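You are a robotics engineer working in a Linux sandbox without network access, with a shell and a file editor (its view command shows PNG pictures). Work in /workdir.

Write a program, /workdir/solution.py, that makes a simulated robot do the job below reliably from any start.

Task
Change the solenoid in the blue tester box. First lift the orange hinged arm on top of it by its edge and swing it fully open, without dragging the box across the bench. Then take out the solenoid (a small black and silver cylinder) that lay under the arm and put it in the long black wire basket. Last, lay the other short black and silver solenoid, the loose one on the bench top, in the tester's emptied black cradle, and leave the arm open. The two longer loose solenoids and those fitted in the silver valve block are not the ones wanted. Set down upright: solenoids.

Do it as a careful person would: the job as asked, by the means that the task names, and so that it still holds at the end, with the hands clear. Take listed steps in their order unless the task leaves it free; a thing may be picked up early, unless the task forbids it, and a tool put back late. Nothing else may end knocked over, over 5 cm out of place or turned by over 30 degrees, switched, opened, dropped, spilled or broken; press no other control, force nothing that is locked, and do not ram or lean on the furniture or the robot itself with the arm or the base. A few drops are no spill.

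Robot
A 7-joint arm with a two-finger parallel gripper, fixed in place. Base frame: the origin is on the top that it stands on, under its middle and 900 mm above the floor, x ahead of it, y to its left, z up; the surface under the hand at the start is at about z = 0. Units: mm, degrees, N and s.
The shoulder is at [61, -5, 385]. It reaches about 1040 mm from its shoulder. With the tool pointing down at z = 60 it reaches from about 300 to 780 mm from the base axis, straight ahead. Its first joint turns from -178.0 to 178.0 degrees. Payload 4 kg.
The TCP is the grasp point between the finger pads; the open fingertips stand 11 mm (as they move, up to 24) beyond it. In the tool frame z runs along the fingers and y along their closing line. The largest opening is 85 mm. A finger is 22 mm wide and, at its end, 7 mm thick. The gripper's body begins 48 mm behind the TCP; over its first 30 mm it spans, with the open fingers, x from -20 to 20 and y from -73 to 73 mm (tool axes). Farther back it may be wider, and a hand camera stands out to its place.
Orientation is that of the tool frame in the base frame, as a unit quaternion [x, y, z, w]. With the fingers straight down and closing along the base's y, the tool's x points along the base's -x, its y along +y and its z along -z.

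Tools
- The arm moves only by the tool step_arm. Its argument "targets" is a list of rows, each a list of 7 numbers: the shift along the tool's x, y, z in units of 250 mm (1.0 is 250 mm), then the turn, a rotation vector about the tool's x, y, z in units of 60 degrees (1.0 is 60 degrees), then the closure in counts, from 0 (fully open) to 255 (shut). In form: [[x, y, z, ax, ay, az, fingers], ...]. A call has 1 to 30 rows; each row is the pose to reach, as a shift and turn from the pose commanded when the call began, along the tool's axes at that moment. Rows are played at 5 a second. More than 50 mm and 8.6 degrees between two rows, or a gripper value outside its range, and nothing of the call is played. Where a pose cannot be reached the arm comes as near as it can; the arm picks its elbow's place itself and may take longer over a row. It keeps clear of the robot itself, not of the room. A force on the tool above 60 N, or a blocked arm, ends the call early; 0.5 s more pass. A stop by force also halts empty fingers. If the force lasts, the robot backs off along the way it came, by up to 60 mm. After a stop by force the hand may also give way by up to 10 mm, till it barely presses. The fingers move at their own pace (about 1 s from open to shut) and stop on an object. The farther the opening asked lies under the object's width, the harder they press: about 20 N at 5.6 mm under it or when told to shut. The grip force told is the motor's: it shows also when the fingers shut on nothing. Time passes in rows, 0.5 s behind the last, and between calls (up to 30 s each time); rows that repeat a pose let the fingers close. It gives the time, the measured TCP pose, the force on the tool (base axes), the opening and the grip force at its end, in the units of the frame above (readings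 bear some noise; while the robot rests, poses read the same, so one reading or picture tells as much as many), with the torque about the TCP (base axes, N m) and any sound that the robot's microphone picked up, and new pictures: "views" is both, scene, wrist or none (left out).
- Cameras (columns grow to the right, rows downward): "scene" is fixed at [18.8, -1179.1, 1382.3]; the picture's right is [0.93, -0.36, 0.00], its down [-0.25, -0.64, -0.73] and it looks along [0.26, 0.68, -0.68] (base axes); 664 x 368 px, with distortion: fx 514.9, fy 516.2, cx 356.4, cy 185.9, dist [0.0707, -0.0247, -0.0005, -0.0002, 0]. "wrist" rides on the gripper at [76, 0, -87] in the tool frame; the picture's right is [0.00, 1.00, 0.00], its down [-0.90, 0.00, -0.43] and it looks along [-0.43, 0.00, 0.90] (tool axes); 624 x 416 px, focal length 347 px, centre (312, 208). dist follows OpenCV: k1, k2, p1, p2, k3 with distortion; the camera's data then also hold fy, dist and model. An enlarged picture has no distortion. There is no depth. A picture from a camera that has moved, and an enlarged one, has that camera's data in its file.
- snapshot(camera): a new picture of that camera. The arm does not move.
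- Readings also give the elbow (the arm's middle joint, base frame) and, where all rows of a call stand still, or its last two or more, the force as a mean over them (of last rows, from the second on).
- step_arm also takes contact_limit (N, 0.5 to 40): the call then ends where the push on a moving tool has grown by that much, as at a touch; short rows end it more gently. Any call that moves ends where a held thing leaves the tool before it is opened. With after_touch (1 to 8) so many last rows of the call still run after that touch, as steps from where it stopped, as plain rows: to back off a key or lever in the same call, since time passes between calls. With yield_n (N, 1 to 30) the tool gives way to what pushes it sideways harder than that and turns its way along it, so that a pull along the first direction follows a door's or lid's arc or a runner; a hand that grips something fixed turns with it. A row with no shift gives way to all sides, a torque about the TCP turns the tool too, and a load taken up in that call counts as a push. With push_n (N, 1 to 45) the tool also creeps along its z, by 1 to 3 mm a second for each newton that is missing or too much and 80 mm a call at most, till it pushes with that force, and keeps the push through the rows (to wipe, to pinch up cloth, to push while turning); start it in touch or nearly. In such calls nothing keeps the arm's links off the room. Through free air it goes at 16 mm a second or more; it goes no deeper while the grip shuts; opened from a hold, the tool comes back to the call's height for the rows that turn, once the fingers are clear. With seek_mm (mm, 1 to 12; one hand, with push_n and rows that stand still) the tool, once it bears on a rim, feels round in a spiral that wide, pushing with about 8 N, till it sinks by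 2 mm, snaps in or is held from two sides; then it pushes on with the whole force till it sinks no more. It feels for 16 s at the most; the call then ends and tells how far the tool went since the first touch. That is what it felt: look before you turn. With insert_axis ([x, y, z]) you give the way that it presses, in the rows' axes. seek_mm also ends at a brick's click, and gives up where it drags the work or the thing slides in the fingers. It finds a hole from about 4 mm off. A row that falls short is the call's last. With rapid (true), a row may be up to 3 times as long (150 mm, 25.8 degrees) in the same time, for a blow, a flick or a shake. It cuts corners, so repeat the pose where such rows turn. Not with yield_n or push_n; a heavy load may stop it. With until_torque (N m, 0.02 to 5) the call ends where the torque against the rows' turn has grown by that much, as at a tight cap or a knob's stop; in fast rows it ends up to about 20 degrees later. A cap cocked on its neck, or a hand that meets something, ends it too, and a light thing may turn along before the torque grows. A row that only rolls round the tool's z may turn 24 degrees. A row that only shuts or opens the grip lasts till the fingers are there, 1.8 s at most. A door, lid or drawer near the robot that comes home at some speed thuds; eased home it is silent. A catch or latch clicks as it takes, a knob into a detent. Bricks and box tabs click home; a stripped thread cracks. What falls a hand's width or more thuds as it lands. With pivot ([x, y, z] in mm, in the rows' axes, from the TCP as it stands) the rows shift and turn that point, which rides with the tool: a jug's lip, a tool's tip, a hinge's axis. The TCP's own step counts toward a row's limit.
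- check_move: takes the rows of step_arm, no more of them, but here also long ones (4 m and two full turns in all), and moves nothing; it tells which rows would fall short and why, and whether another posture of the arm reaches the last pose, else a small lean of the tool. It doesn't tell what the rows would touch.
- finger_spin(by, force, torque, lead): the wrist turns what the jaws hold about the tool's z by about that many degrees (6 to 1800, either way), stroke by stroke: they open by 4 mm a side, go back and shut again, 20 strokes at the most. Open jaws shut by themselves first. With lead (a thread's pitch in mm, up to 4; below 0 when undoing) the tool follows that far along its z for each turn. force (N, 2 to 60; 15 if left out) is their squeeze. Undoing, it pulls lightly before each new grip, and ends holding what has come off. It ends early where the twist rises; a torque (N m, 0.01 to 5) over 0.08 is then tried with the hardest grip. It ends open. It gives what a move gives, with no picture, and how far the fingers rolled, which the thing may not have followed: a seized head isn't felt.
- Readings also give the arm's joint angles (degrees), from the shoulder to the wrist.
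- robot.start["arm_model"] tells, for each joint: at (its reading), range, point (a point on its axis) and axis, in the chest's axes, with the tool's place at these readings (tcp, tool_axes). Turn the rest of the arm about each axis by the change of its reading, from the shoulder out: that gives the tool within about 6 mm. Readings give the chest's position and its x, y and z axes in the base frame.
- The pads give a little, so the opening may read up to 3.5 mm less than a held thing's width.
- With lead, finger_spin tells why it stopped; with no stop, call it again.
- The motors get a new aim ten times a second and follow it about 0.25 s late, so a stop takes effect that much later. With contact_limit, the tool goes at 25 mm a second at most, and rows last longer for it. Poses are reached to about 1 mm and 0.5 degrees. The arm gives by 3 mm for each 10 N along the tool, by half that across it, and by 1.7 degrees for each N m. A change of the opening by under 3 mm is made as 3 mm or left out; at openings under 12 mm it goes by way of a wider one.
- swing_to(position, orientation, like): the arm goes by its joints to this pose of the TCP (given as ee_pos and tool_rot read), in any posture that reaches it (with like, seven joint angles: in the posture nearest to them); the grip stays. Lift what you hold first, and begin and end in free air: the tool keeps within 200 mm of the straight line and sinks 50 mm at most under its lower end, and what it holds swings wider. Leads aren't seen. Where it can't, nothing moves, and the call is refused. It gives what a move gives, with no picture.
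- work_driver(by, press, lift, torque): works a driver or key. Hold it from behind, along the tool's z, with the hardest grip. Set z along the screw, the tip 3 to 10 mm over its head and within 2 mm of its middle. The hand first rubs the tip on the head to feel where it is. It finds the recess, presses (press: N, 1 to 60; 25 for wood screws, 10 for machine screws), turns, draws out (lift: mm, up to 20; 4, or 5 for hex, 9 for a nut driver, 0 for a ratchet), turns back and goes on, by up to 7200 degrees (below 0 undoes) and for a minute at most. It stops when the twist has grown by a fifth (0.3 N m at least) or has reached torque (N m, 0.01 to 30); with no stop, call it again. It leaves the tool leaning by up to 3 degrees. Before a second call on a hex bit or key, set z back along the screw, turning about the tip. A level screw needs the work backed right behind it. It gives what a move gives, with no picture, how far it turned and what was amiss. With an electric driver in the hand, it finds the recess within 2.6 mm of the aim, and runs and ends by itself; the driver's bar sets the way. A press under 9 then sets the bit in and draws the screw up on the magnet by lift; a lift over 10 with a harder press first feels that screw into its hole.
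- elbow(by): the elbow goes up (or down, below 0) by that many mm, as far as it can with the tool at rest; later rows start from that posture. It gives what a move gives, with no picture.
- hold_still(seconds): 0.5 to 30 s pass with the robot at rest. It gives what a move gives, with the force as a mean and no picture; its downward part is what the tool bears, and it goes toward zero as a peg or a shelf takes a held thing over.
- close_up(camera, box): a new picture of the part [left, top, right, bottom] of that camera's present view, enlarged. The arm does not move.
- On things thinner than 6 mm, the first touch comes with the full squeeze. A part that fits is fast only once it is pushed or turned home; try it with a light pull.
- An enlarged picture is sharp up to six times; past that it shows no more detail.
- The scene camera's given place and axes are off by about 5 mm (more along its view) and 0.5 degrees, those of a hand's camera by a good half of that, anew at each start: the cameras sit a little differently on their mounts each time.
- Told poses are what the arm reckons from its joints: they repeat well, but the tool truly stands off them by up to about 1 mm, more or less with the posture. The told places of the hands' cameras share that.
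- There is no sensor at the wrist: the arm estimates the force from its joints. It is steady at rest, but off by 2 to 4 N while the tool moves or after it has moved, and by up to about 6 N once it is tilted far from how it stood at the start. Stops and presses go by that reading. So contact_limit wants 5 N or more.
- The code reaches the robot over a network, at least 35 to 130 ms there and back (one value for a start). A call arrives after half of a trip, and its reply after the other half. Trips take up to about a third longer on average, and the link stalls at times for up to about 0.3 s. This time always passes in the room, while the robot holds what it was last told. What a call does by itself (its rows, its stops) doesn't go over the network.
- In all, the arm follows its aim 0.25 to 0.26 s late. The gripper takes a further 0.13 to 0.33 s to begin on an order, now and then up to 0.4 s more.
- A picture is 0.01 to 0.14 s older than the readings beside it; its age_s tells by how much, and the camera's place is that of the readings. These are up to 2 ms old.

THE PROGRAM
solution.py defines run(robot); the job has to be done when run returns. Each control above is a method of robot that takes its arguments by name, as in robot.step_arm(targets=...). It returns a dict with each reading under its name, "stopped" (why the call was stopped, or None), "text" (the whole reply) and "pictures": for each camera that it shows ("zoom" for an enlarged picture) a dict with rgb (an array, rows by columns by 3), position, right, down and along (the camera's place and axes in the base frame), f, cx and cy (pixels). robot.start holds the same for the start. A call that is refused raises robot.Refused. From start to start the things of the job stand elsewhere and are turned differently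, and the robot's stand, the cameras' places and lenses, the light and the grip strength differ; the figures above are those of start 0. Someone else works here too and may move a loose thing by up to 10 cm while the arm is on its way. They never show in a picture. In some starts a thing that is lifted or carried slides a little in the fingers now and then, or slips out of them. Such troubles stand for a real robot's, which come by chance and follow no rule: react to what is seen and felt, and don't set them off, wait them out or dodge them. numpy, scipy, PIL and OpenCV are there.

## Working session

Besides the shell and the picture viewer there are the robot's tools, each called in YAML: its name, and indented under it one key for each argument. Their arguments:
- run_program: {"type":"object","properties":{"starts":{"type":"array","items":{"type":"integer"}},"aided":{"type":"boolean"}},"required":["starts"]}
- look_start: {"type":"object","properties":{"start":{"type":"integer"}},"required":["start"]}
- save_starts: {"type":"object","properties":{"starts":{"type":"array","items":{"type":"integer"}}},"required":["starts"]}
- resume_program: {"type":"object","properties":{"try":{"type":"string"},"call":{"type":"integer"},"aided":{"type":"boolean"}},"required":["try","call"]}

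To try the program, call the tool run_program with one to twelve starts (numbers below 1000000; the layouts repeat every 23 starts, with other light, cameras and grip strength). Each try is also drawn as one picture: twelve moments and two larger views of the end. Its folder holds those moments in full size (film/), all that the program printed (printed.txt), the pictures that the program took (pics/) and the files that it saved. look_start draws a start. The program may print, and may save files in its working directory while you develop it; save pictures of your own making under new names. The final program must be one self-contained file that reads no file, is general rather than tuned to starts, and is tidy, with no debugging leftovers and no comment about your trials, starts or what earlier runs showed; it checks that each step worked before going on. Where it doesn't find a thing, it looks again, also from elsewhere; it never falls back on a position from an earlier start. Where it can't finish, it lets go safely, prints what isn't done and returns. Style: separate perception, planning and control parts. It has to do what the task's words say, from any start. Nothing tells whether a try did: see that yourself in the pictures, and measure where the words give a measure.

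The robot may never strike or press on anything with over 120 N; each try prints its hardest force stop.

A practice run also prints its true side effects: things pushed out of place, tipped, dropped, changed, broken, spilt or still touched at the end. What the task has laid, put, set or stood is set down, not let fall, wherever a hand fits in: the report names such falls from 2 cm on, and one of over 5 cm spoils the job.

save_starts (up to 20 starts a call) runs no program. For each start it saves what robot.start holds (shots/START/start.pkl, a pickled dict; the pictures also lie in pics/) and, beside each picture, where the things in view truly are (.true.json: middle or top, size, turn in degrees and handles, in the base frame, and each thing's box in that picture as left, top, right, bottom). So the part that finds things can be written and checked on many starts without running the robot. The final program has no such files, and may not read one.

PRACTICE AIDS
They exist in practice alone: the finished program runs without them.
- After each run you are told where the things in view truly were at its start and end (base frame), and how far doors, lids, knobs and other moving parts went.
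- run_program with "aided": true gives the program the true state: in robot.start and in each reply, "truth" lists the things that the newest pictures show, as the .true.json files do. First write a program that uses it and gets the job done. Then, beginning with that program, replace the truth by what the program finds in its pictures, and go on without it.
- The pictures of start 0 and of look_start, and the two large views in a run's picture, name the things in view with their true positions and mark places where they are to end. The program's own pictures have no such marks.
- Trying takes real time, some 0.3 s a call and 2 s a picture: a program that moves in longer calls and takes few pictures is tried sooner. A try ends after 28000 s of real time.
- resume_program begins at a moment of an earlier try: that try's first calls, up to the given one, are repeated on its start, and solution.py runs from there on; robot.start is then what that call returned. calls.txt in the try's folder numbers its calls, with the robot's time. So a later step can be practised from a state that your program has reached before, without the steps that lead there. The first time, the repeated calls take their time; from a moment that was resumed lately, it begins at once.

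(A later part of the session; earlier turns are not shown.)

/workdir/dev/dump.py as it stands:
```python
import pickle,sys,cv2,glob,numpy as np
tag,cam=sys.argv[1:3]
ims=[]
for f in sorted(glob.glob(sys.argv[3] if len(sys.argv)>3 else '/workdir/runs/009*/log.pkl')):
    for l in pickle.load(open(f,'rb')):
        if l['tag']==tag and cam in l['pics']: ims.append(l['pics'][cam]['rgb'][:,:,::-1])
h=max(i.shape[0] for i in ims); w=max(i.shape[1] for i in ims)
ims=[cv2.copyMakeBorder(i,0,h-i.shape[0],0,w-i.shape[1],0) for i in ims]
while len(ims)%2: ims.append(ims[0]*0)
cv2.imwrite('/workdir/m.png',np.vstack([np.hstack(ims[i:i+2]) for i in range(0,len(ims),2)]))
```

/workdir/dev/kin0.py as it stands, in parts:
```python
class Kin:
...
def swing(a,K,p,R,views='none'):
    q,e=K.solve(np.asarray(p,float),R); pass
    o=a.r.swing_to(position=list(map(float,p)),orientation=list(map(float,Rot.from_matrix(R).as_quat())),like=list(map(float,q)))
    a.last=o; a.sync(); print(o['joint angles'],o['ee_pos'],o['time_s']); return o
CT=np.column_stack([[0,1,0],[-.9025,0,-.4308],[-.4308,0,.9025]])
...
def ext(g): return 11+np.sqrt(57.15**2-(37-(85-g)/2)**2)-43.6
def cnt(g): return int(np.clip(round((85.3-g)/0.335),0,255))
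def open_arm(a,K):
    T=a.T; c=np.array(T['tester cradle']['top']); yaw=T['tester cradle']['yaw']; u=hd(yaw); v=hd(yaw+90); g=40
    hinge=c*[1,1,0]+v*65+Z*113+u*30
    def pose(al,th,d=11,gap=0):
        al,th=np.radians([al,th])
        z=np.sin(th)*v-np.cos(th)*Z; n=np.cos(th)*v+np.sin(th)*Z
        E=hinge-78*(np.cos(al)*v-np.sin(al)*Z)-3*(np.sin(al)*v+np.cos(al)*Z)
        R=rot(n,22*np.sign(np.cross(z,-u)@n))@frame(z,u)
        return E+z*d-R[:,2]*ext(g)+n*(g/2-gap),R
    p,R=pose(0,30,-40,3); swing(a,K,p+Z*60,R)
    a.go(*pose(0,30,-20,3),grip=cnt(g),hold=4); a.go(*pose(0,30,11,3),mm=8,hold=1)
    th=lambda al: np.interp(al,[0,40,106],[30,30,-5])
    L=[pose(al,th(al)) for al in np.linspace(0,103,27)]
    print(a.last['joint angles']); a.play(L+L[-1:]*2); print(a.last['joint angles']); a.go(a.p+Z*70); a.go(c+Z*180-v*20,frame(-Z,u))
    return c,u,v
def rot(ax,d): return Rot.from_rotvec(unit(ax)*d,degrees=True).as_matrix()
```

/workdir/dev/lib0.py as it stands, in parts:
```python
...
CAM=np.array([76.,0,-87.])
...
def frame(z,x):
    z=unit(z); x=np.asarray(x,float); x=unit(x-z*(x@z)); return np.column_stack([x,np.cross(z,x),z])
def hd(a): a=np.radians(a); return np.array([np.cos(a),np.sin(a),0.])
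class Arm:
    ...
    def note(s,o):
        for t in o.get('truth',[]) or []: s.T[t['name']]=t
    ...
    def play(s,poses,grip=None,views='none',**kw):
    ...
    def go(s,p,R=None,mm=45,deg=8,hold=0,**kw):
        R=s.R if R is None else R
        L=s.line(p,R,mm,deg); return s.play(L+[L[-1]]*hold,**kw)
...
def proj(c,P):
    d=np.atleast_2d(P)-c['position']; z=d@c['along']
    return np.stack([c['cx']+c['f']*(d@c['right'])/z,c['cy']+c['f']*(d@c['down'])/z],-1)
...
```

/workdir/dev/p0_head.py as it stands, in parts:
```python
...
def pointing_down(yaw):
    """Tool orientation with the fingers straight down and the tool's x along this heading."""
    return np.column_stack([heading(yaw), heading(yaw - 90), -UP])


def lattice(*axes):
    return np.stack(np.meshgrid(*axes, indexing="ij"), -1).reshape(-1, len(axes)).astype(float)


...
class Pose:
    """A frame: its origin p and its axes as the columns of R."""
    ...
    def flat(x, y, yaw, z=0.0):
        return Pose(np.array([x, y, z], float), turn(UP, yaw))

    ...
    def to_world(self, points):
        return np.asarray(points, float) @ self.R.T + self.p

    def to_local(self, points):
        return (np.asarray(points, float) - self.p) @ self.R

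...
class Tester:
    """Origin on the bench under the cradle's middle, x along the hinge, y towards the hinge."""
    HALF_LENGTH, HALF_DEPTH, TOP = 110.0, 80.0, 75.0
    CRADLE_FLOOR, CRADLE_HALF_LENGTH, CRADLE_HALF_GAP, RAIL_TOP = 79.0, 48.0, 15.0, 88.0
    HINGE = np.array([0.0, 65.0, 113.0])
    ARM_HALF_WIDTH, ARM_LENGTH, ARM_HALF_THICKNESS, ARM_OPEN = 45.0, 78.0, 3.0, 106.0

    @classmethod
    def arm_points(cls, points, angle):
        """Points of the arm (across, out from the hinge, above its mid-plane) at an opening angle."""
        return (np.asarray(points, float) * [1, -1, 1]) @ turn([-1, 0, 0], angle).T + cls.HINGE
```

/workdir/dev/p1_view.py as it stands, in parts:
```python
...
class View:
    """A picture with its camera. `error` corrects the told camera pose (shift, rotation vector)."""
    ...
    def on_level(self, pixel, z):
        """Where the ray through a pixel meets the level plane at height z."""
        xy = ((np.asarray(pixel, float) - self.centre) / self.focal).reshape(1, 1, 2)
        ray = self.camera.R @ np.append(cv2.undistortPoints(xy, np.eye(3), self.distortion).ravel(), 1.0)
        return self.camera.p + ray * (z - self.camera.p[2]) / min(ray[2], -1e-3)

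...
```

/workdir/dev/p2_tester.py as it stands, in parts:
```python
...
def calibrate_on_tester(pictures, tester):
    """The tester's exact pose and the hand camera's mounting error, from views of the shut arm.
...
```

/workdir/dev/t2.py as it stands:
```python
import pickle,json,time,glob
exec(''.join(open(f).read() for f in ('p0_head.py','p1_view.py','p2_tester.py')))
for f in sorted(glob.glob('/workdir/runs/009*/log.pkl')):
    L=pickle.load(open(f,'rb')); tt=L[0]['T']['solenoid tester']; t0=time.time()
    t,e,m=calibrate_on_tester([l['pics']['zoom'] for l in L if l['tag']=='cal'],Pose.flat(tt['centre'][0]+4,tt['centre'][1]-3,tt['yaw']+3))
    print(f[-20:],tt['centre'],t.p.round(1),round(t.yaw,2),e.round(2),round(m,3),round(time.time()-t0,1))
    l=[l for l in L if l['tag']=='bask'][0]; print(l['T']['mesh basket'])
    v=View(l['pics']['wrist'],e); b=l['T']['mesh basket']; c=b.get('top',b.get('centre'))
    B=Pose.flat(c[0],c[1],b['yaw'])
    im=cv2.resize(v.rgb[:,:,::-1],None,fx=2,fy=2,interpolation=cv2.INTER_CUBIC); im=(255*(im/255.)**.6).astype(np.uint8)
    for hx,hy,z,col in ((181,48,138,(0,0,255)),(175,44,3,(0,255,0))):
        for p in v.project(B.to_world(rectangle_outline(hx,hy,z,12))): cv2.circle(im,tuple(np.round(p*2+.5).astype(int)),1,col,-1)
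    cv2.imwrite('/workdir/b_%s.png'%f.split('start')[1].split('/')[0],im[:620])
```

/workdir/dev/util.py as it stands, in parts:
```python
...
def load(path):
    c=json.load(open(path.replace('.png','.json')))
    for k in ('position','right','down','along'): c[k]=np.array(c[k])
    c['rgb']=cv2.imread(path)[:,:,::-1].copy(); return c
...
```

View /workdir/m.png

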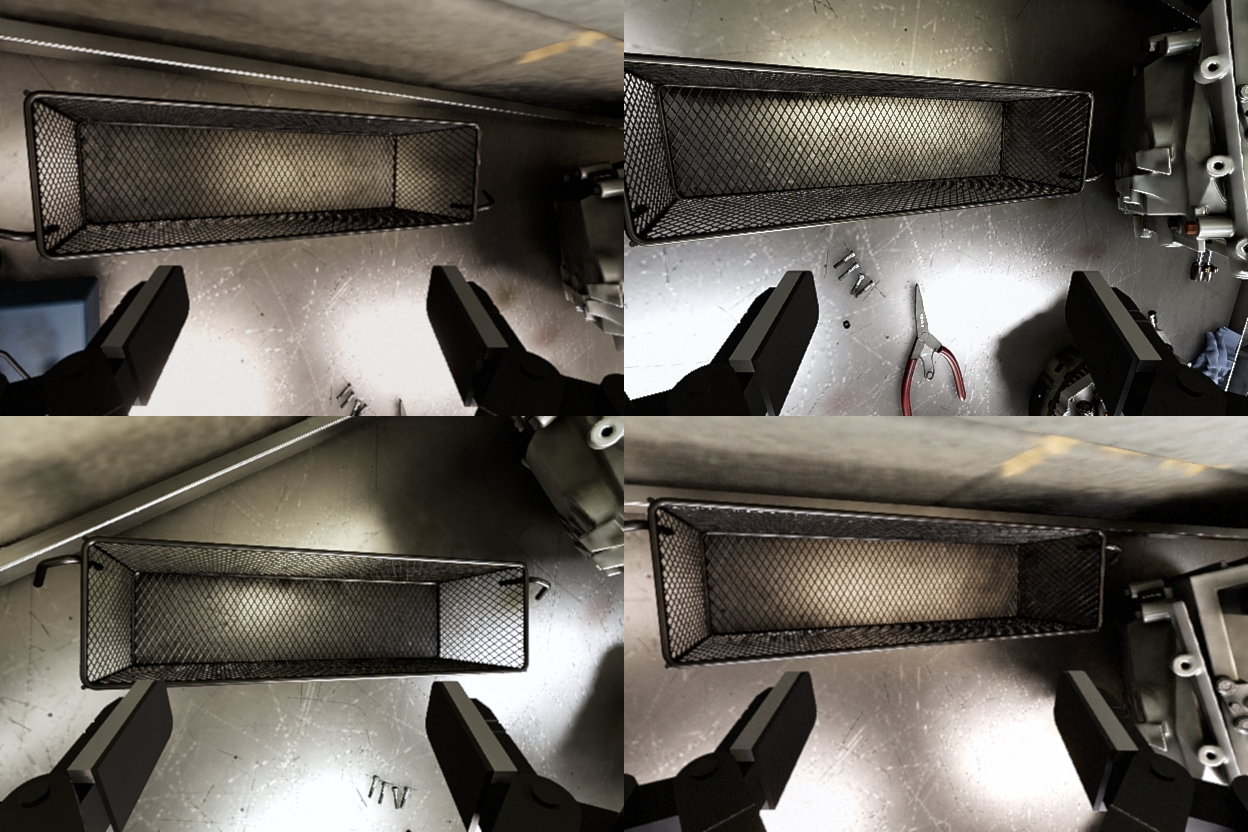

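```bash
cd /workdir/dev; grep -n ARM_LENGTH p0_head.py p2_tester.py | head -3; sed -i 's/45.0, 78.0, 3.0, 106.0/45.0, 81.0, 3.0, 106.0/' p0_head.py;  python3 t2.py 2>&1 | grep log.pkl; cat > mont.py <<'E'
import sys,cv2,numpy as np,os
def mont(files,out,cols,sc):
    ims=[]
    for f in files:
        i=cv2.imread(f); i=cv2.resize(i,None,fx=sc,fy=sc,interpolation=cv2.INTER_AREA if sc<1 else cv2.INTER_CUBIC)
        p=f.split('/'); cv2.putText(i,(p[-3].split('_')[-1]+' ' if len(p)>2 else '')+p[-1][:-4],(4,14),0,0.5,(0,255,255),1); ims.append(i)
    h=max(i.shape[0] for i in ims); w=max(i.shape[1] for i in ims)
    ims=[cv2.copyMakeBorder(i,0,h-i.shape[0],0,w-i.shape[1],0) for i in ims]
    while len(ims)%cols: ims.append(ims[0]*0)
    cv2.imwrite(out,np.vstack([np.hstack(ims[i:i+cols]) for i in range(0,len(ims),cols)]))
if __name__=='__main__': mont(sys.argv[3:],'/workdir/m.png',int(sys.argv[1]),float(sys.argv[2]))
E
cd ..; python3 dev/mont.py 1 1 b_21.png b_6.png
```

```text
p0_head.py:89:    ARM_HALF_WIDTH, ARM_LENGTH, ARM_HALF_THICKNESS, ARM_OPEN = 45.0, 78.0, 3.0, 106.0
p2_tester.py:49:    half, length, thick = Tester.ARM_HALF_WIDTH, Tester.ARM_LENGTH, Tester.ARM_HALF_THICKNESS
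p2_tester.py:63:    middle = view.project(tester.to_world(Tester.arm_points([0, Tester.ARM_LENGTH / 2, 0], 0)))
/009_start21/log.pkl [544.0, 21.0, 60.0] [543.5  21.1   0. ] -44.84 [ 1.99  0.35 -5.06  0.01 -0.24 -0.07] 0.082 0.1
/009_start22/log.pkl [370.0, 450.0, 60.0] [369.4 450.2   0. ] 0.14 [-2.42 -0.03 -0.35  0.04  0.1   0.  ] 0.108 0.1
s/009_start6/log.pkl [544.0, 21.0, 60.0] [543.6  21.2   0. ] -45.07 [ 2.97  1.48  3.01 -0.21  0.31  0.02] 0.124 0.1
s/009_start8/log.pkl [509.0, 57.0, 60.0] [509.3  55.5   0. ] -44.66 [-0.25  4.06 -4.36  0.01  0.03  0.01] 0.134 0.1
```

View /workdir/m.png

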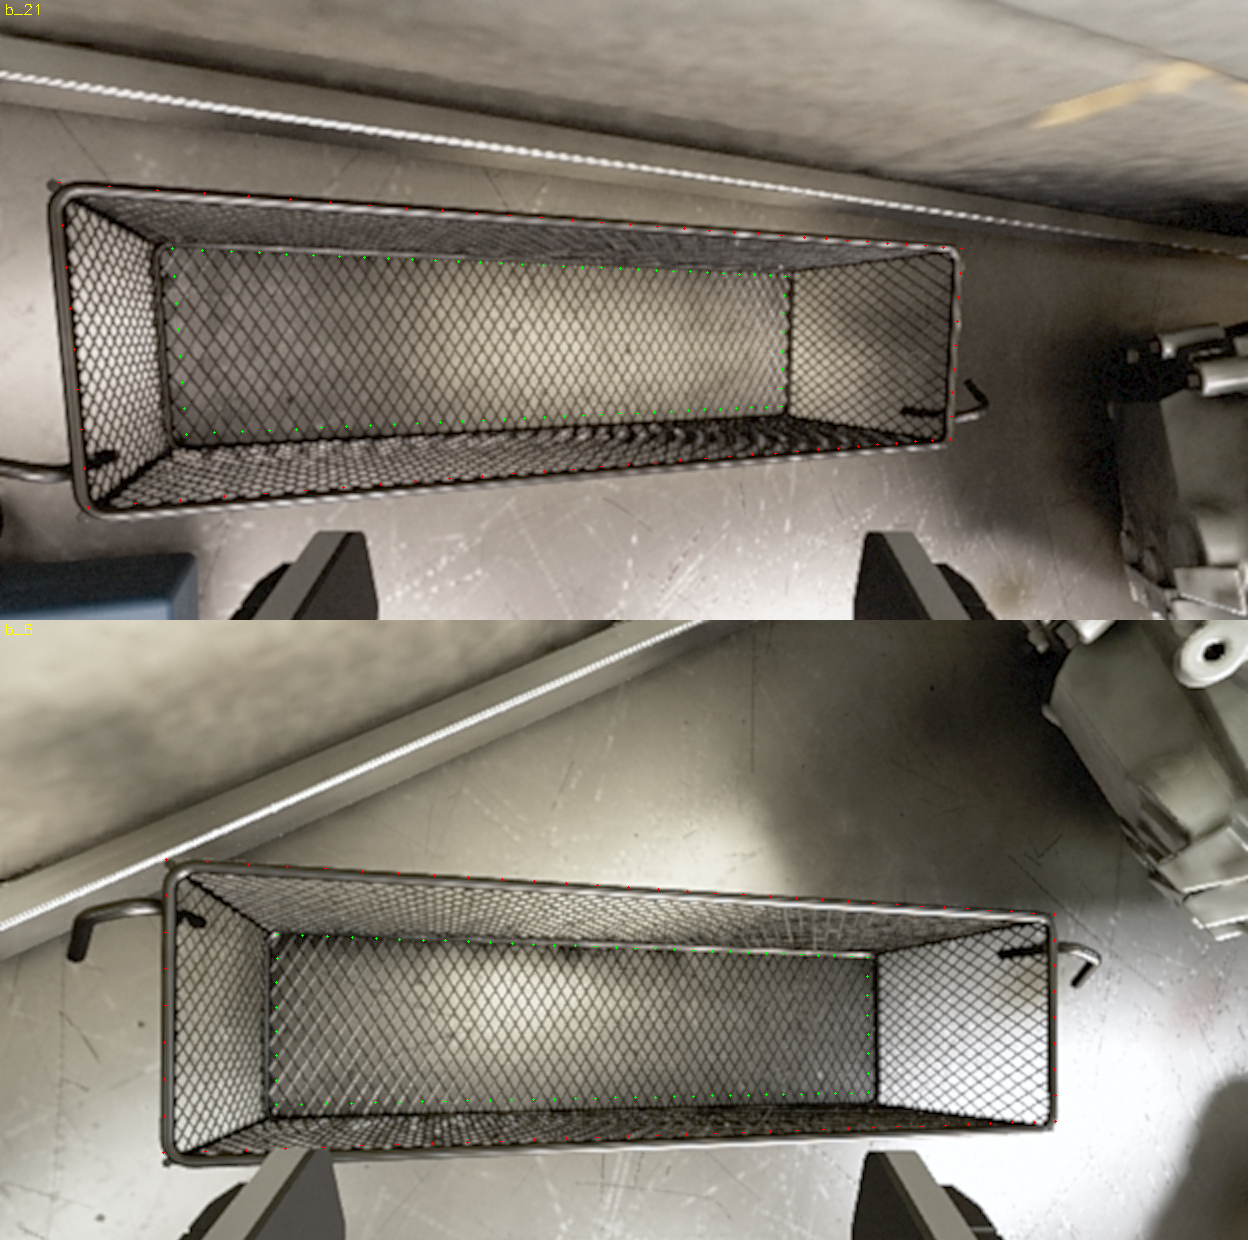

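```bash
cd /workdir/dev; cat > t3.py <<'E'
import pickle,json,time,glob
exec(''.join(open(f).read() for f in ('p0_head.py','p1_view.py','p2_tester.py')))
D={21:([(58,188),(957,248),(950,443),(84,516)],[(157,244),(790,270),(788,413),(174,446)]),
6:([(167,246),(1053,295),(1053,508),(167,542)],[(270,314),(876,335),(877,483),(268,496)])}
for s,(rim,fl) in D.items():
    L=pickle.load(open(f'/workdir/runs/009_start{s}/log.pkl','rb')); tt=L[0]['T']['solenoid tester']
    t,e,m=calibrate_on_tester([l['pics']['zoom'] for l in L if l['tag']=='cal'],Pose.flat(tt['centre'][0]+4,tt['centre'][1]-3,tt['yaw']+3))
    l=[l for l in L if l['tag']=='bask'][0]; v=View(l['pics']['wrist'],e); b=l['T']['mesh basket']; c=b['centre']; B=Pose.flat(c[0],c[1],b['yaw'])
    print(s,B.to_local(v.camera.p).round())
    for z,pts in ((3,fl),(130,rim),(135,rim),(140,rim)):
        print(z,[tuple(B.to_local(v.on_level((np.array(p)-.5)/2,z))[:2].round(1).tolist()) for p in pts])
E
python3 t3.py 2>&1 | grep -v Warn
```

```text
21 [115.  -5. 393.]
3 [(180.9, -45.7), (-179.3, -47.9), (-181.5, 49.2), (180.1, 49.7)]
130 [(183.3, -47.7), (-187.4, -49.2), (-190.8, 52.0), (184.2, 52.5)]
135 [(182.0, -46.9), (-181.7, -48.4), (-185.0, 50.9), (182.9, 51.4)]
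140 [(180.7, -46.1), (-175.9, -47.5), (-179.2, 49.8), (181.6, 50.3)]
6 [-96. -12. 396.]
3 [(-178.2, 43.8), (181.5, 45.4), (181.9, -51.1), (-178.6, -50.0)]
130 [(-183.3, 47.3), (189.2, 49.3), (188.6, -52.4), (-182.6, -52.4)]
135 [(-181.7, 46.2), (183.9, 48.2), (183.2, -51.7), (-181.0, -51.6)]
140 [(-180.0, 45.1), (178.5, 47.0), (177.9, -50.9), (-179.3, -50.8)]
```

```bash
cd /workdir; python3 dev/dump.py solz zoom; grep -n -i -B2 -A6 "left the tool\|STOP" runs/006_start7/printed.txt | cut -c1-250 | head -40; tail -12 runs/006_start7/calls.txt | cut -c1-200
```

```text
17-PUT 51 roll 0 pitch 35 h 15 [-0.8, 0.3, -1.5] -> [ 6. -7. 16.] -45.0 0 [0.0, 31.0]
18-grip 50.7 39.3 [-0.1, 0.8, 0.7]
19:STOP time_s: 106.4
20-ee_pos: [475.4, -388.1, 86.9]
21-tool_rot: [0.924, 0.383, 0.001, 0.001]
22-force: [-1.3, 0.8, -4.0]
23-wrist_torque: [-0.07, -0.13, -0.22]
24-grip_width: 41.1
25-grasp_force: 0.0
--
29-chest position: [-0.1, 0.0, 384.9]
30-chest axes: [[1.0, 0.0, 0.0], [0.0, 1.0, 0.0], [0.0, 0.0, 1.0]]
31:stopped in row 4: the held thing left the tool; the commanded pose is now the measured one
32-lifted 41.1 {'name': 'spare solenoid', 'centre': [466.0, -377.0, 16.0], 'size': [51.0, 24.0, 31.0], 'yaw': -41.0, 'tilt': 0, 'foot_top_z': [0.0, 31.0]}
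33-short 3.3120086524676347 time_s: 113.4
34-ee_pos: [476.4, -386.6, 41.5]
35-tool_rot: [0.889, 0.367, -0.104, -0.252]
36-force: [0.1, -1.4, 2.6]
37-mean force: [-0.18, -1.19, 3.0]
59 115.6 s step_arm
60 116.4 s step_arm
61 118.5 s step_arm
62 122.0 s step_arm
63 123.8 s step_arm
64 126.2 s step_arm
65 127.6 s step_arm
66 128.5 s step_arm
67 130.5 s step_arm
68 132.3 s step_arm
69 133.9 s step_arm
70 134.8 s step_arm
```

View /workdir/m.png

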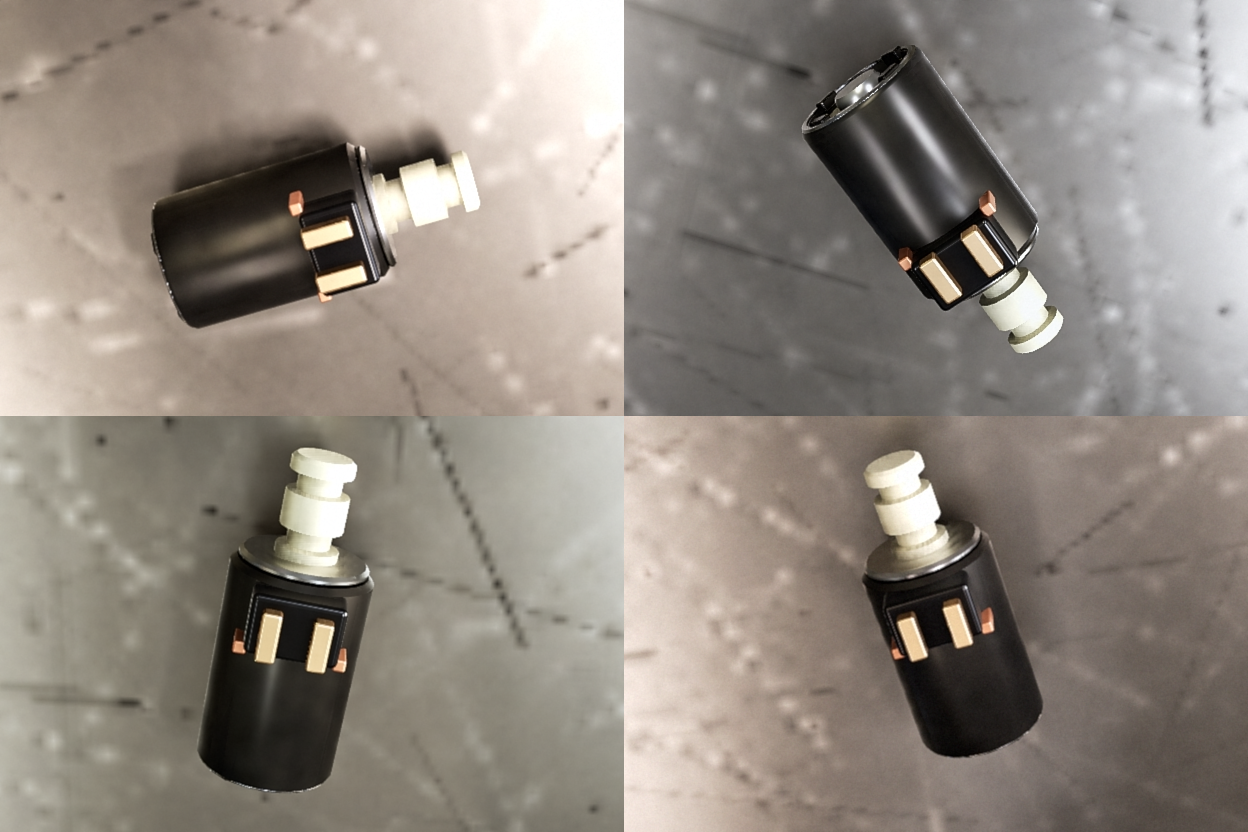

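```bash
cd /workdir; cat > dev/e7.py <<'E'
def wzoom(a,P,w):
    c=dict(position=a.p+a.R@CAM,right=a.R@CT[:,0],down=a.R@CT[:,1],along=a.R@CT[:,2],f=346.6,cx=312,cy=208)
    u,v=proj(c,P)[0]; h=w*2/3; u=np.clip(u,w,624-w); v=np.clip(v,h,416-h)
    return a.r.close_up(camera='wrist',box=[int(u-w),int(v-h),int(u+w),int(v+h)])
def run(robot):
    a=Arm(robot); T=a.T; K=Kin(robot.start); log=[]
    def rec(tag,o):
        a.note(o); log.append(dict(tag=tag,pics=o['pictures'],pos=a.last['ee_pos'],rot=a.last['tool_rot'],grip=a.last['grip_width'],T=dict(T)))
        pickle.dump(log,open('log.pkl','wb'))
    c=np.array(T['tester cradle']['top']); yaw=T['tester cradle']['yaw']; u=hd(yaw); v=hd(yaw+90)
    P=c+v*26+Z*37; rad=np.degrees(np.arctan2(P[1],P[0]-60))
    swing(a,K,P-v*80+Z*230,frame(-Z,hd(rad-80)))
    for d,h,off in ((-80,110,40),(0,220,20),(80,110,40)):
        x=hd(rad+d); a.go(P+Z*h-x*off,frame(-Z,x),hold=1); rec('cal',wzoom(a,P,346.6*105/(h+87)))
    a.go(P-v*100+Z*200,frame(-Z,hd(rad)))
    c,u,v=open_arm(a,K)
    N='spare solenoid'; s=np.array(T[N]['centre'])
    for x,off in ((u,-40),(u,-70),(v,-65),(-v,-20)):
        a.go(s+Z*110+x*off,frame(-Z,x) if x@v>-.5 else frame(-Z,hd(yaw-80)),hold=1,grip=0); rec('spare',wzoom(a,s,80))
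    a.go(s+Z*110,frame(-Z,u)); a.go(s+Z*110,frame(-Z,v),grip=cnt(30))
    print(T[N]); s=np.array(T[N]['centre']); s[2]=91
    p=s+u*2.5+Z*(13.5+ext(11))
    a.go(p+Z*20); o=a.go(p,mm=10,hold=1); print('at',o['force'])
    o=a.play([(a.p,a.R)]*6,grip=cnt(2)); print('grip',o['grip_width'],o['grasp_force'],o['force'])
    o=a.go(p+Z*40,mm=10,views='both'); rec('held',o); print('lift',o['grip_width'],T[N]); rec('heldz',wzoom(a,a.p+a.R[:,2]*35,80))
    a.go(p+Z*5); a.go(p,mm=3); a.play([(a.p,a.R)]*5,grip=cnt(22)); a.go(p+Z*130,views='wrist'); print('back',T[N])
    t=T['mesh basket']; b=np.array(t.get('top',t.get('centre')))*[1,1,0]; e=hd(t['yaw']); e=e if e@b<0 else -e
    x=np.cross(e,Z); x=x if x[1]>0 else -x
    R=frame(-Z,x); a.go(a.p+Z*30,grip=cnt(15)); a.go(b+e*80+Z*250,R)
    for sft in (0,5,10,15,21,-8):
        q=b+e*80+x*sft; a.go(q+Z*150); a.go(q+Z*85)
        o=a.go(q+Z*28,mm=5,contact_limit=6,views='both'); rec('probe',o); print('probe',sft,o['ee_pos'],o['force'],T['mesh basket'].get('top',T['mesh basket'].get('centre')))
        a.go(a.p+Z*100)
E
cat dev/lib0.py dev/kin0.py dev/e7.py > solution.py
```

```text
(no output)
```

run_program:
  starts: [0]
  aided: true

```text
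start 0: the program ran to its end; ended at 104 s after 59 calls; force stops 0; side effects: none; picture: runs/010_start0/film.png
truly, at the start (base frame, mm): probe arm middle [455.0, 215.0, 115.0], turned to 0.1 degrees (shut -9.0, open 106.0); spare solenoid middle [444.0, 192.0, 94.0], turned -45.0 degrees; mesh basket top [802.0, -19.0, 5.0], turned 173.0 degrees; lock-up solenoid middle [335.0, -179.0, 16.0], turned -96.0 degrees; tester cradle top [438.0, 198.0, 79.0], turned -45.0 degrees; solenoid tester middle [438.0, 198.0, 60.0], turned -45.0 degrees; solenoid tester plug middle [617.0, 434.0, 200.0], turned -45.0 degrees; bath lid middle [205.0, 502.0, 205.0], turned -45.0 degrees; ultrasonic bath plug middle [419.0, 632.0, 270.0], turned -45.0 degrees
truly, at the end (base frame, mm): probe arm middle [494.0, 254.0, 152.0], turned to 106.0 degrees (shut -9.0, open 106.0); spare solenoid middle [445.0, 192.0, 95.0], turned -45.0 degrees; mesh basket top [802.0, -19.0, 5.0], turned 173.0 degrees; lock-up solenoid middle [335.0, -179.0, 16.0], turned -96.0 degrees; tester cradle top [438.0, 198.0, 79.0], turned -45.0 degrees; solenoid tester middle [438.0, 198.0, 60.0], turned -45.0 degrees; mesh basket middle [802.0, -19.0, 72.0], turned 173.0 degrees; steel parts dish middle [368.0, -28.0, 21.0], turned -45.0 degrees; ring pliers middle [617.0, -342.0, 6.0], turned -45.0 degrees; pliers handle middle [642.0, -385.0, 6.0], turned to -0.0 degrees (shut 0.0, open 24.0); solenoid tester cord middle [558.0, 370.0, 38.0]
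truly, parts that move: probe arm turns from -9 (shut) to 106 (open) degrees: 0.1 at the start, 0.1 to 106 on the way, 106 at the end; pliers handle turns from 0 (shut) to 24 (open) degrees: -0 at the start, -0 to -0 on the way, -0 at the end
[33.1, 12.8, 10.1, 103.6, -2.7, 63.9, -73.2] [399.8, 160.0, 346.1] 11.4
[-12.4, 30.2, -9.6, 119.8, -51.9, 42.0, 8.0] [444.1, 150.5, 230.9] 25.3
[-13.7, 47.2, -16.0, 118.6, -63.6, 27.8, 24.4]
[22.1, 51.1, 10.7, 70.7, -26.0, 75.2, -49.2]
{'name': 'spare solenoid', 'centre': [444.0, 192.0, 95.0], 'size': [51.0, 24.0, 31.0], 'yaw': -45.0, 'tilt': 0, 'foot_top_z': [79.0, 110.0]}
at [0.2, -0.7, -0.2]
grip 8.0 11.3 [0.3, -0.4, 2.0]
lift 8.0 {'name': 'spare solenoid', 'centre': [445.0, 192.0, 134.0], 'size': [51.0, 24.0, 31.0], 'yaw': -45.0, 'tilt': 4, 'foot_top_z': [116.0, 151.0]}
back {'name': 'spare solenoid', 'centre': [445.0, 192.0, 95.0], 'size': [51.0, 24.0, 31.0], 'yaw': -45.0, 'tilt': 0, 'foot_top_z': [79.0, 110.0]}
STOP stopped in row 9: the force on the tool changed by as much as was aske
probe 0 [724.5, -9.4, 53.0] [-0.9, -1.0, -0.3] [802.0, -19.0, 72.0]
probe 5 [723.1, -4.4, 28.3] [0.3, -0.5, 0.2] [802.0, -20.0, 72.0]
probe 10 [724.2, 0.2, 30.0] [0.9, -1.3, 2.0] [802.0, -19.0, 72.0]
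STOP stopped in row 12: the force on the tool changed by as much as was ask
probe 15 [724.4, 5.6, 34.7] [-0.6, 0.3, 0.0] [802.0, -19.0, 72.0]
STOP stopped in row 12: the force on the tool changed by as much as was ask
probe 21 [725.4, 12.1, 36.5] [0.9, -1.5, -1.8] [802.0, -19.0, 72.0]
STOP stopped in row 9: the force on the tool changed by as much as was aske
probe -8 [721.4, -17.9, 52.9] [0.2, -0.3, -0.7] [802.0, -19.0, 72.0]
```

```bash
cd /workdir/dev; cat > o1.py <<'E'
exec(open('p0_head.py').read())
import time
def ext(g): return 11+np.sqrt(57.15**2-(37-(85-g)/2)**2)-43.6
def boxes(g):
    e=ext(g); B=[(-11,11,g/2+13,e-38,e),(-14,14,g/2+27,-35,-10),(-20,20,63+g*.12,-82,-35),(-15,15,42,-102,-50),
     (-54,-31,14,-121,-84),(66,98,13,-115,-84),(38,72,5,-127,-111),(55,72,5,-127,-104),(34,78,46,-163,-139),(-46,46,46,-260,-190)]
    for a in (15,35,55,75): 
        B.append((-38.5*np.cos(np.radians(a-8)),38.5*np.cos(np.radians(a-8)),38.5*np.sin(np.radians(a+4)),-190,-102))
    B=np.array(B); return np.c_[B[:,0],-B[:,2],B[:,3]],np.c_[B[:,1],B[:,2],B[:,4]]
LAY={0:(802,-19,173),1:(868,-75,-57),2:(920,-75,-38),3:(952,-55,149),4:(916,-106,-30),5:(875,51,-42),6:(916,-198,-75),7:(890,-99,-25),8:(969,-99,-46),9:(914,-107,147),10:(851,-83,130),11:(880,-60,-61),12:(833,-171,-59),13:(914,-174,-30),14:(875,-109,104),15:(875,-100,120),16:(898,-28,-46),18:(956,-143,-35),19:(871,-94,-83),20:(819,-160,122),21:(870,-45,137),22:(779,474,-171)}
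def outline(hx,hy,z,step):
    ax=np.linspace(-hx,hx,int(2*hx/step)+1); ay=np.linspace(-hy,hy,int(2*hy/step)+1)
    return np.vstack([lattice(ax,(-hy,hy),[z]),lattice((-hx,hx),ay,[z])])
M=3
RIM=np.vstack([outline(179-M,47.5-M,138+1,6),outline(183+M,51+M,138+1,6)]).astype(np.float32)
def evaluate(X,B,g,hold,side):
    a,s,d,psi,phi=X.T
    R=(Rotation.from_euler('ZYX',np.c_[d,psi,phi*side],degrees=True)).as_matrix()@pointing_down(-90*side)
    # solenoid axis point at (a,s,0)
    tcp=np.c_[a,s,0*a]-R[:,:,2]*hold
    lo,hi=boxes(g); up=R[:,2,:].astype(np.float32); up=np.where(np.abs(up)<1e-4,1e-4,up)
    o=np.einsum('npk,nkj->npj',RIM[None]-tcp[:,None].astype(np.float32),R.astype(np.float32))
    need=np.full(len(X),-1e3)
    for l,h in zip(lo.astype(np.float32),hi.astype(np.float32)):
        t1=(l-o)/up[:,None]; t2=(h-o)/up[:,None]
        tn=np.minimum(t1,t2).max(2); tf=np.maximum(t1,t2).min(2)
        need=np.maximum(need,np.where(tn<tf,-tn,-1e3).max(1))
    rest=5+12*np.cos(np.radians(psi))+25*np.abs(np.sin(np.radians(psi)))
    z=np.maximum(need,rest); tcp[:,2]+=z
    w=B.to_world(tcp-R[:,:,2]*309.5)-[60,0,385]
    return z-17,z-rest,np.linalg.norm(w,axis=1),R
rng=np.random.default_rng(0)
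for k,(x,y,yaw) in LAY.items():
    B=Pose.flat(x,y,yaw)
    if B.R[:,0]@B.p<0 and k not in (14,): B=Pose.flat(x,y,yaw+180)
    if B.R[1,0]>0.5: B=Pose.flat(x,y,B.yaw+180)
    out=[]
    for g,hold in ((63,16),(20,37.5)):
      for side in (1,):
        mu=np.array([-70,0,0,-10,5.]); sd=np.array([30,15,12,12,12.]); best=(1e9,)
        for it in range(10):
            X=mu+sd*rng.standard_normal((200,5)); X[:,1]=np.clip(X[:,1],-28,28)
            dr,gap,reach,R=evaluate(X,B,g,hold,side)
            c=dr+gap+3*np.maximum(reach-729,0)+0.1*np.abs(X[:,3])+0.05*np.abs(X[:,4])+.05*np.abs(X[:,2])
            i=np.argsort(c)[:25]; mu=X[i].mean(0); sd=X[i].std(0)*1.15
            if c[i[0]]<best[0]: best=(c[i[0]],X[i[0]].round(),round(dr[i[0]]),round(gap[i[0]]),round(reach[i[0]]))
        out.append('%-28s drop %2d gap %2d r %d'%(best[1].astype(int).tolist(),*best[2:]))
    print('%2d %4d'%(k,B.yaw),' | '.join(out))
E
time python3 o1.py
```

```text
 0   -6 [-68, -17, 0, 0, -2]         drop  3 gap  3 r 676 | [-56, -10, 0, 0, 1]          drop  0 gap  0 r 686
 1  -57 [-90, -6, -3, -2, 5]         drop  7 gap  7 r 727 | [-103, 1, 0, 0, 7]           drop  0 gap  0 r 719
 2  -38 [-85, -1, 0, -9, 8]          drop 13 gap  9 r 728 | [-81, 12, -3, -6, 14]        drop  2 gap  0 r 726
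 3  -31 [-76, -2, -5, -18, 6]        drop 18 gap 11 r 726 | [-79, 28, 0, -14, 15]        drop  6 gap  0 r 726
 4  -29 [-86, -8, -7, -10, 3]        drop 10 gap  5 r 725 | [-76, 0, -1, -9, 7]          drop  4 gap  0 r 725
 5  -42 [-97, -13, 0, -1, 3]         drop  6 gap  5 r 729 | [-85, -3, 0, 0, 7]           drop  0 gap  0 r 727
 6  -75 [-89, 13, -1, -10, 21]       drop 26 gap 22 r 725 | [-79, 16, 0, -15, 18]        drop  8 gap  2 r 728
 7  -25 [-86, -8, -5, -4, 2]         drop  6 gap  5 r 727 | [-98, -13, 0, -3, 1]         drop  1 gap  0 r 720
 8  -46 [-65, 21, -12, -25, 18]      drop 27 gap 17 r 728 | [-67, 28, -6, -23, 16]       drop  9 gap  0 r 727
 9  -33 [-82, -9, -4, -11, 1]        drop  9 gap  4 r 729 | [-85, 6, 1, -8, 9]           drop  3 gap  0 r 723
10  -50 [-62, -13, -6, -6, -1]       drop  5 gap  2 r 725 | [-103, -10, 0, 0, 0]         drop  0 gap  0 r 715
11  -61 [-96, 0, 3, -5, 7]           drop 10 gap  8 r 727 | [-83, 2, 1, 0, 10]           drop  0 gap  0 r 726
12  -59 [-86, -15, 1, 0, -1]         drop  4 gap  4 r 727 | [-83, -12, 0, 0, 0]          drop  0 gap  0 r 726
13  -29 [-76, -9, -5, -13, 2]        drop 11 gap  5 r 723 | [-93, 11, 7, -9, 7]          drop  4 gap  0 r 728
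14  -76 [-91, -2, 2, 0, 12]          drop 12 gap 12 r 728 | [-61, 18, -3, -2, 17]        drop  1 gap  0 r 718
15  -59 [-80, -3, 2, -5, 6]          drop 10 gap  8 r 729 | [-100, 8, -4, -1, 11]        drop  1 gap  0 r 710
16  -46 [-84, -6, 2, -7, 5]          drop 10 gap  7 r 729 | [-89, 9, 0, -5, 8]           drop  2 gap  0 r 726
18  -35 [-76, 21, -5, -17, 15]       drop 21 gap 14 r 728 | [-69, -3, 0, -19, 7]         drop  7 gap  0 r 727
19  -83 [-72, -1, 0, 0, 14]          drop 14 gap 14 r 726 | [-72, 13, 0, 0, 15]          drop  0 gap  0 r 726
20  -58 [-98, -22, 5, 0, -5]         drop  1 gap  1 r 719 | [-72, -10, 0, 0, 0]          drop  0 gap  0 r 720
21  -42 [-96, -1, 0, 0, 6]           drop  8 gap  8 r 718 | [-103, 12, 1, 1, 13]         drop  0 gap  0 r 694
22    9 [-84, -5, -6, -9, 4]         drop 10 gap  6 r 727 | [-80, 13, 1, -6, 17]         drop  3 gap  0 r 722
real	0m36.361s
user	0m35.949s
sys	0m0.494s
```

```bash
cd /workdir; cat > dev/dump.py <<'E'
import pickle,sys,cv2,glob,numpy as np
# usage: dump.py GLOB COLS SCALE tag:cam ...
pat,cols,sc=sys.argv[1],int(sys.argv[2]),float(sys.argv[3])
ims=[]
for f in sorted(glob.glob('/workdir/runs/'+pat+'/log.pkl')):
    for l in pickle.load(open(f,'rb')):
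        for tc in sys.argv[4:]:
            tag,cam=tc.split(':')
            if l['tag']==tag and cam in l['pics']: ims.append(cv2.resize(l['pics'][cam]['rgb'][:,:,::-1],None,fx=sc,fy=sc,interpolation=cv2.INTER_AREA))
h=max(i.shape[0] for i in ims); w=max(i.shape[1] for i in ims)
ims=[cv2.copyMakeBorder(i,0,h-i.shape[0],0,w-i.shape[1],0) for i in ims]
while len(ims)%cols: ims.append(ims[0]*0)
cv2.imwrite('/workdir/m.png',np.vstack([np.hstack(ims[i:i+cols]) for i in range(0,len(ims),cols)]))
E
python3 dev/dump.py '010*' 2 1 spare:zoom held:wrist heldz:zoom
```

```text
(no output)
```

View /workdir/m.png

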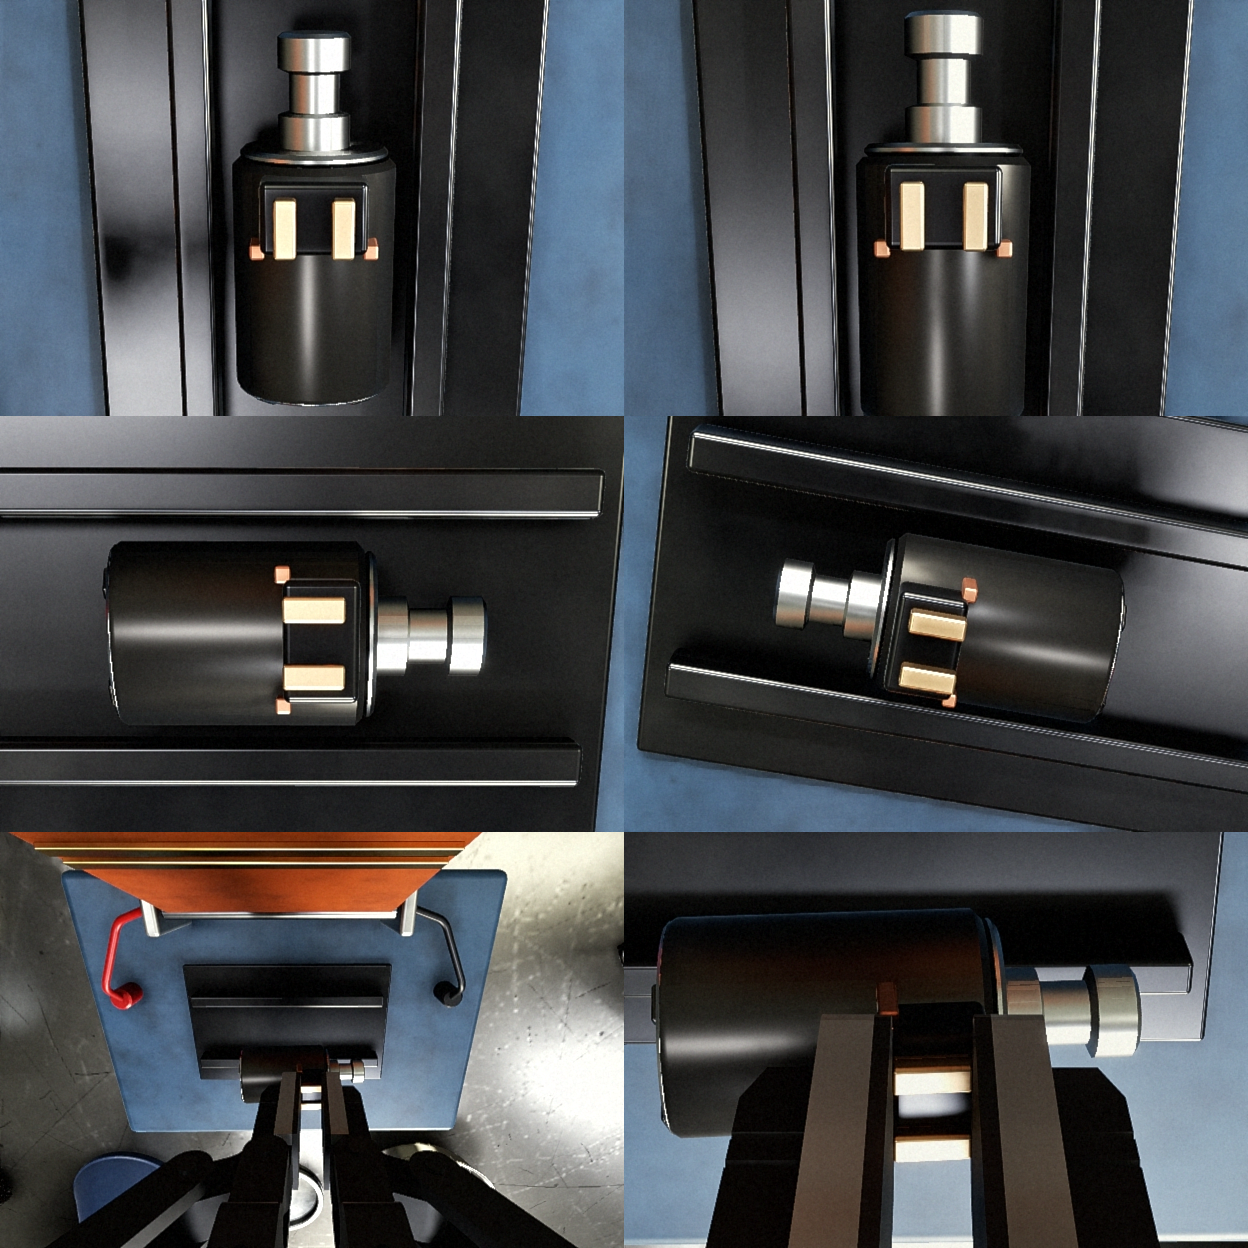

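```bash
cd /workdir; cat > dev/e8.py <<'E'
def run(robot):
    a=Arm(robot); T=a.T; K=Kin(robot.start)
    c,u,v=open_arm(a,K); yaw=T['tester cradle']['yaw']
    N='spare solenoid'
    a.go(c+Z*170-v*30,frame(-Z,hd(yaw-45))); a.go(c+Z*170-v*30,frame(-Z,-v),views='wrist')
    for phi in (15,0,20):
        if T[N]['tilt']>10 or abs(T[N]['foot_top_z'][0]-79)>1: print('lost',T[N]); break
        s=np.array(T[N]['centre']); s[2]=91; ax=hd(T[N]['yaw'])
        R=rot(ax,phi)@frame(-Z,np.cross(ax,Z))
        p=s+ax*3-R[:,2]*(13+ext(10))
        a.go(p+Z*50,R,grip=cnt(26)); a.go(p+Z*10); a.go(p,mm=5,hold=1)
        o=a.play([(a.p,a.R)]*6,grip=255); g=(o['grip_width'],o['grasp_force'])
        rel=lambda: ((R.T@(np.array(T[N]['centre'])-a.p)).round().tolist(),T[N]['tilt'],a.last['grip_width'])
        o=a.go(p+Z*40,mm=15,views='wrist'); r1=rel()
        if not o['stopped']: o=a.go(p+Z*150,mm=30)
        if not o['stopped']: o=a.go(p+Z*150-v*50+u*200,mm=30)
        if not o['stopped']: o=a.go(p+Z*150,mm=30)
        if not o['stopped']: o=a.go(p+Z*15,mm=30,views='wrist')
        if o['stopped']:
            print('SLIP at',a.p-p); a.go(c+Z*170-v*30,frame(-Z,-v),grip=0,views='both'); print(T[N]); continue
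        print(phi,g,r1,rel())
        a.go(p+Z*1,mm=5); a.play([(a.p,a.R)]*5,grip=cnt(22)); a.go(p+Z*80,views='wrist')
E
cat dev/lib0.py dev/kin0.py dev/e8.py | sed "s/print(a.last\['joint angles'\]); //g; s/print(o\['joint angles'\],o\['ee_pos'\],o\['time_s'\]); //" > solution.py
```

```text
(no output)
```

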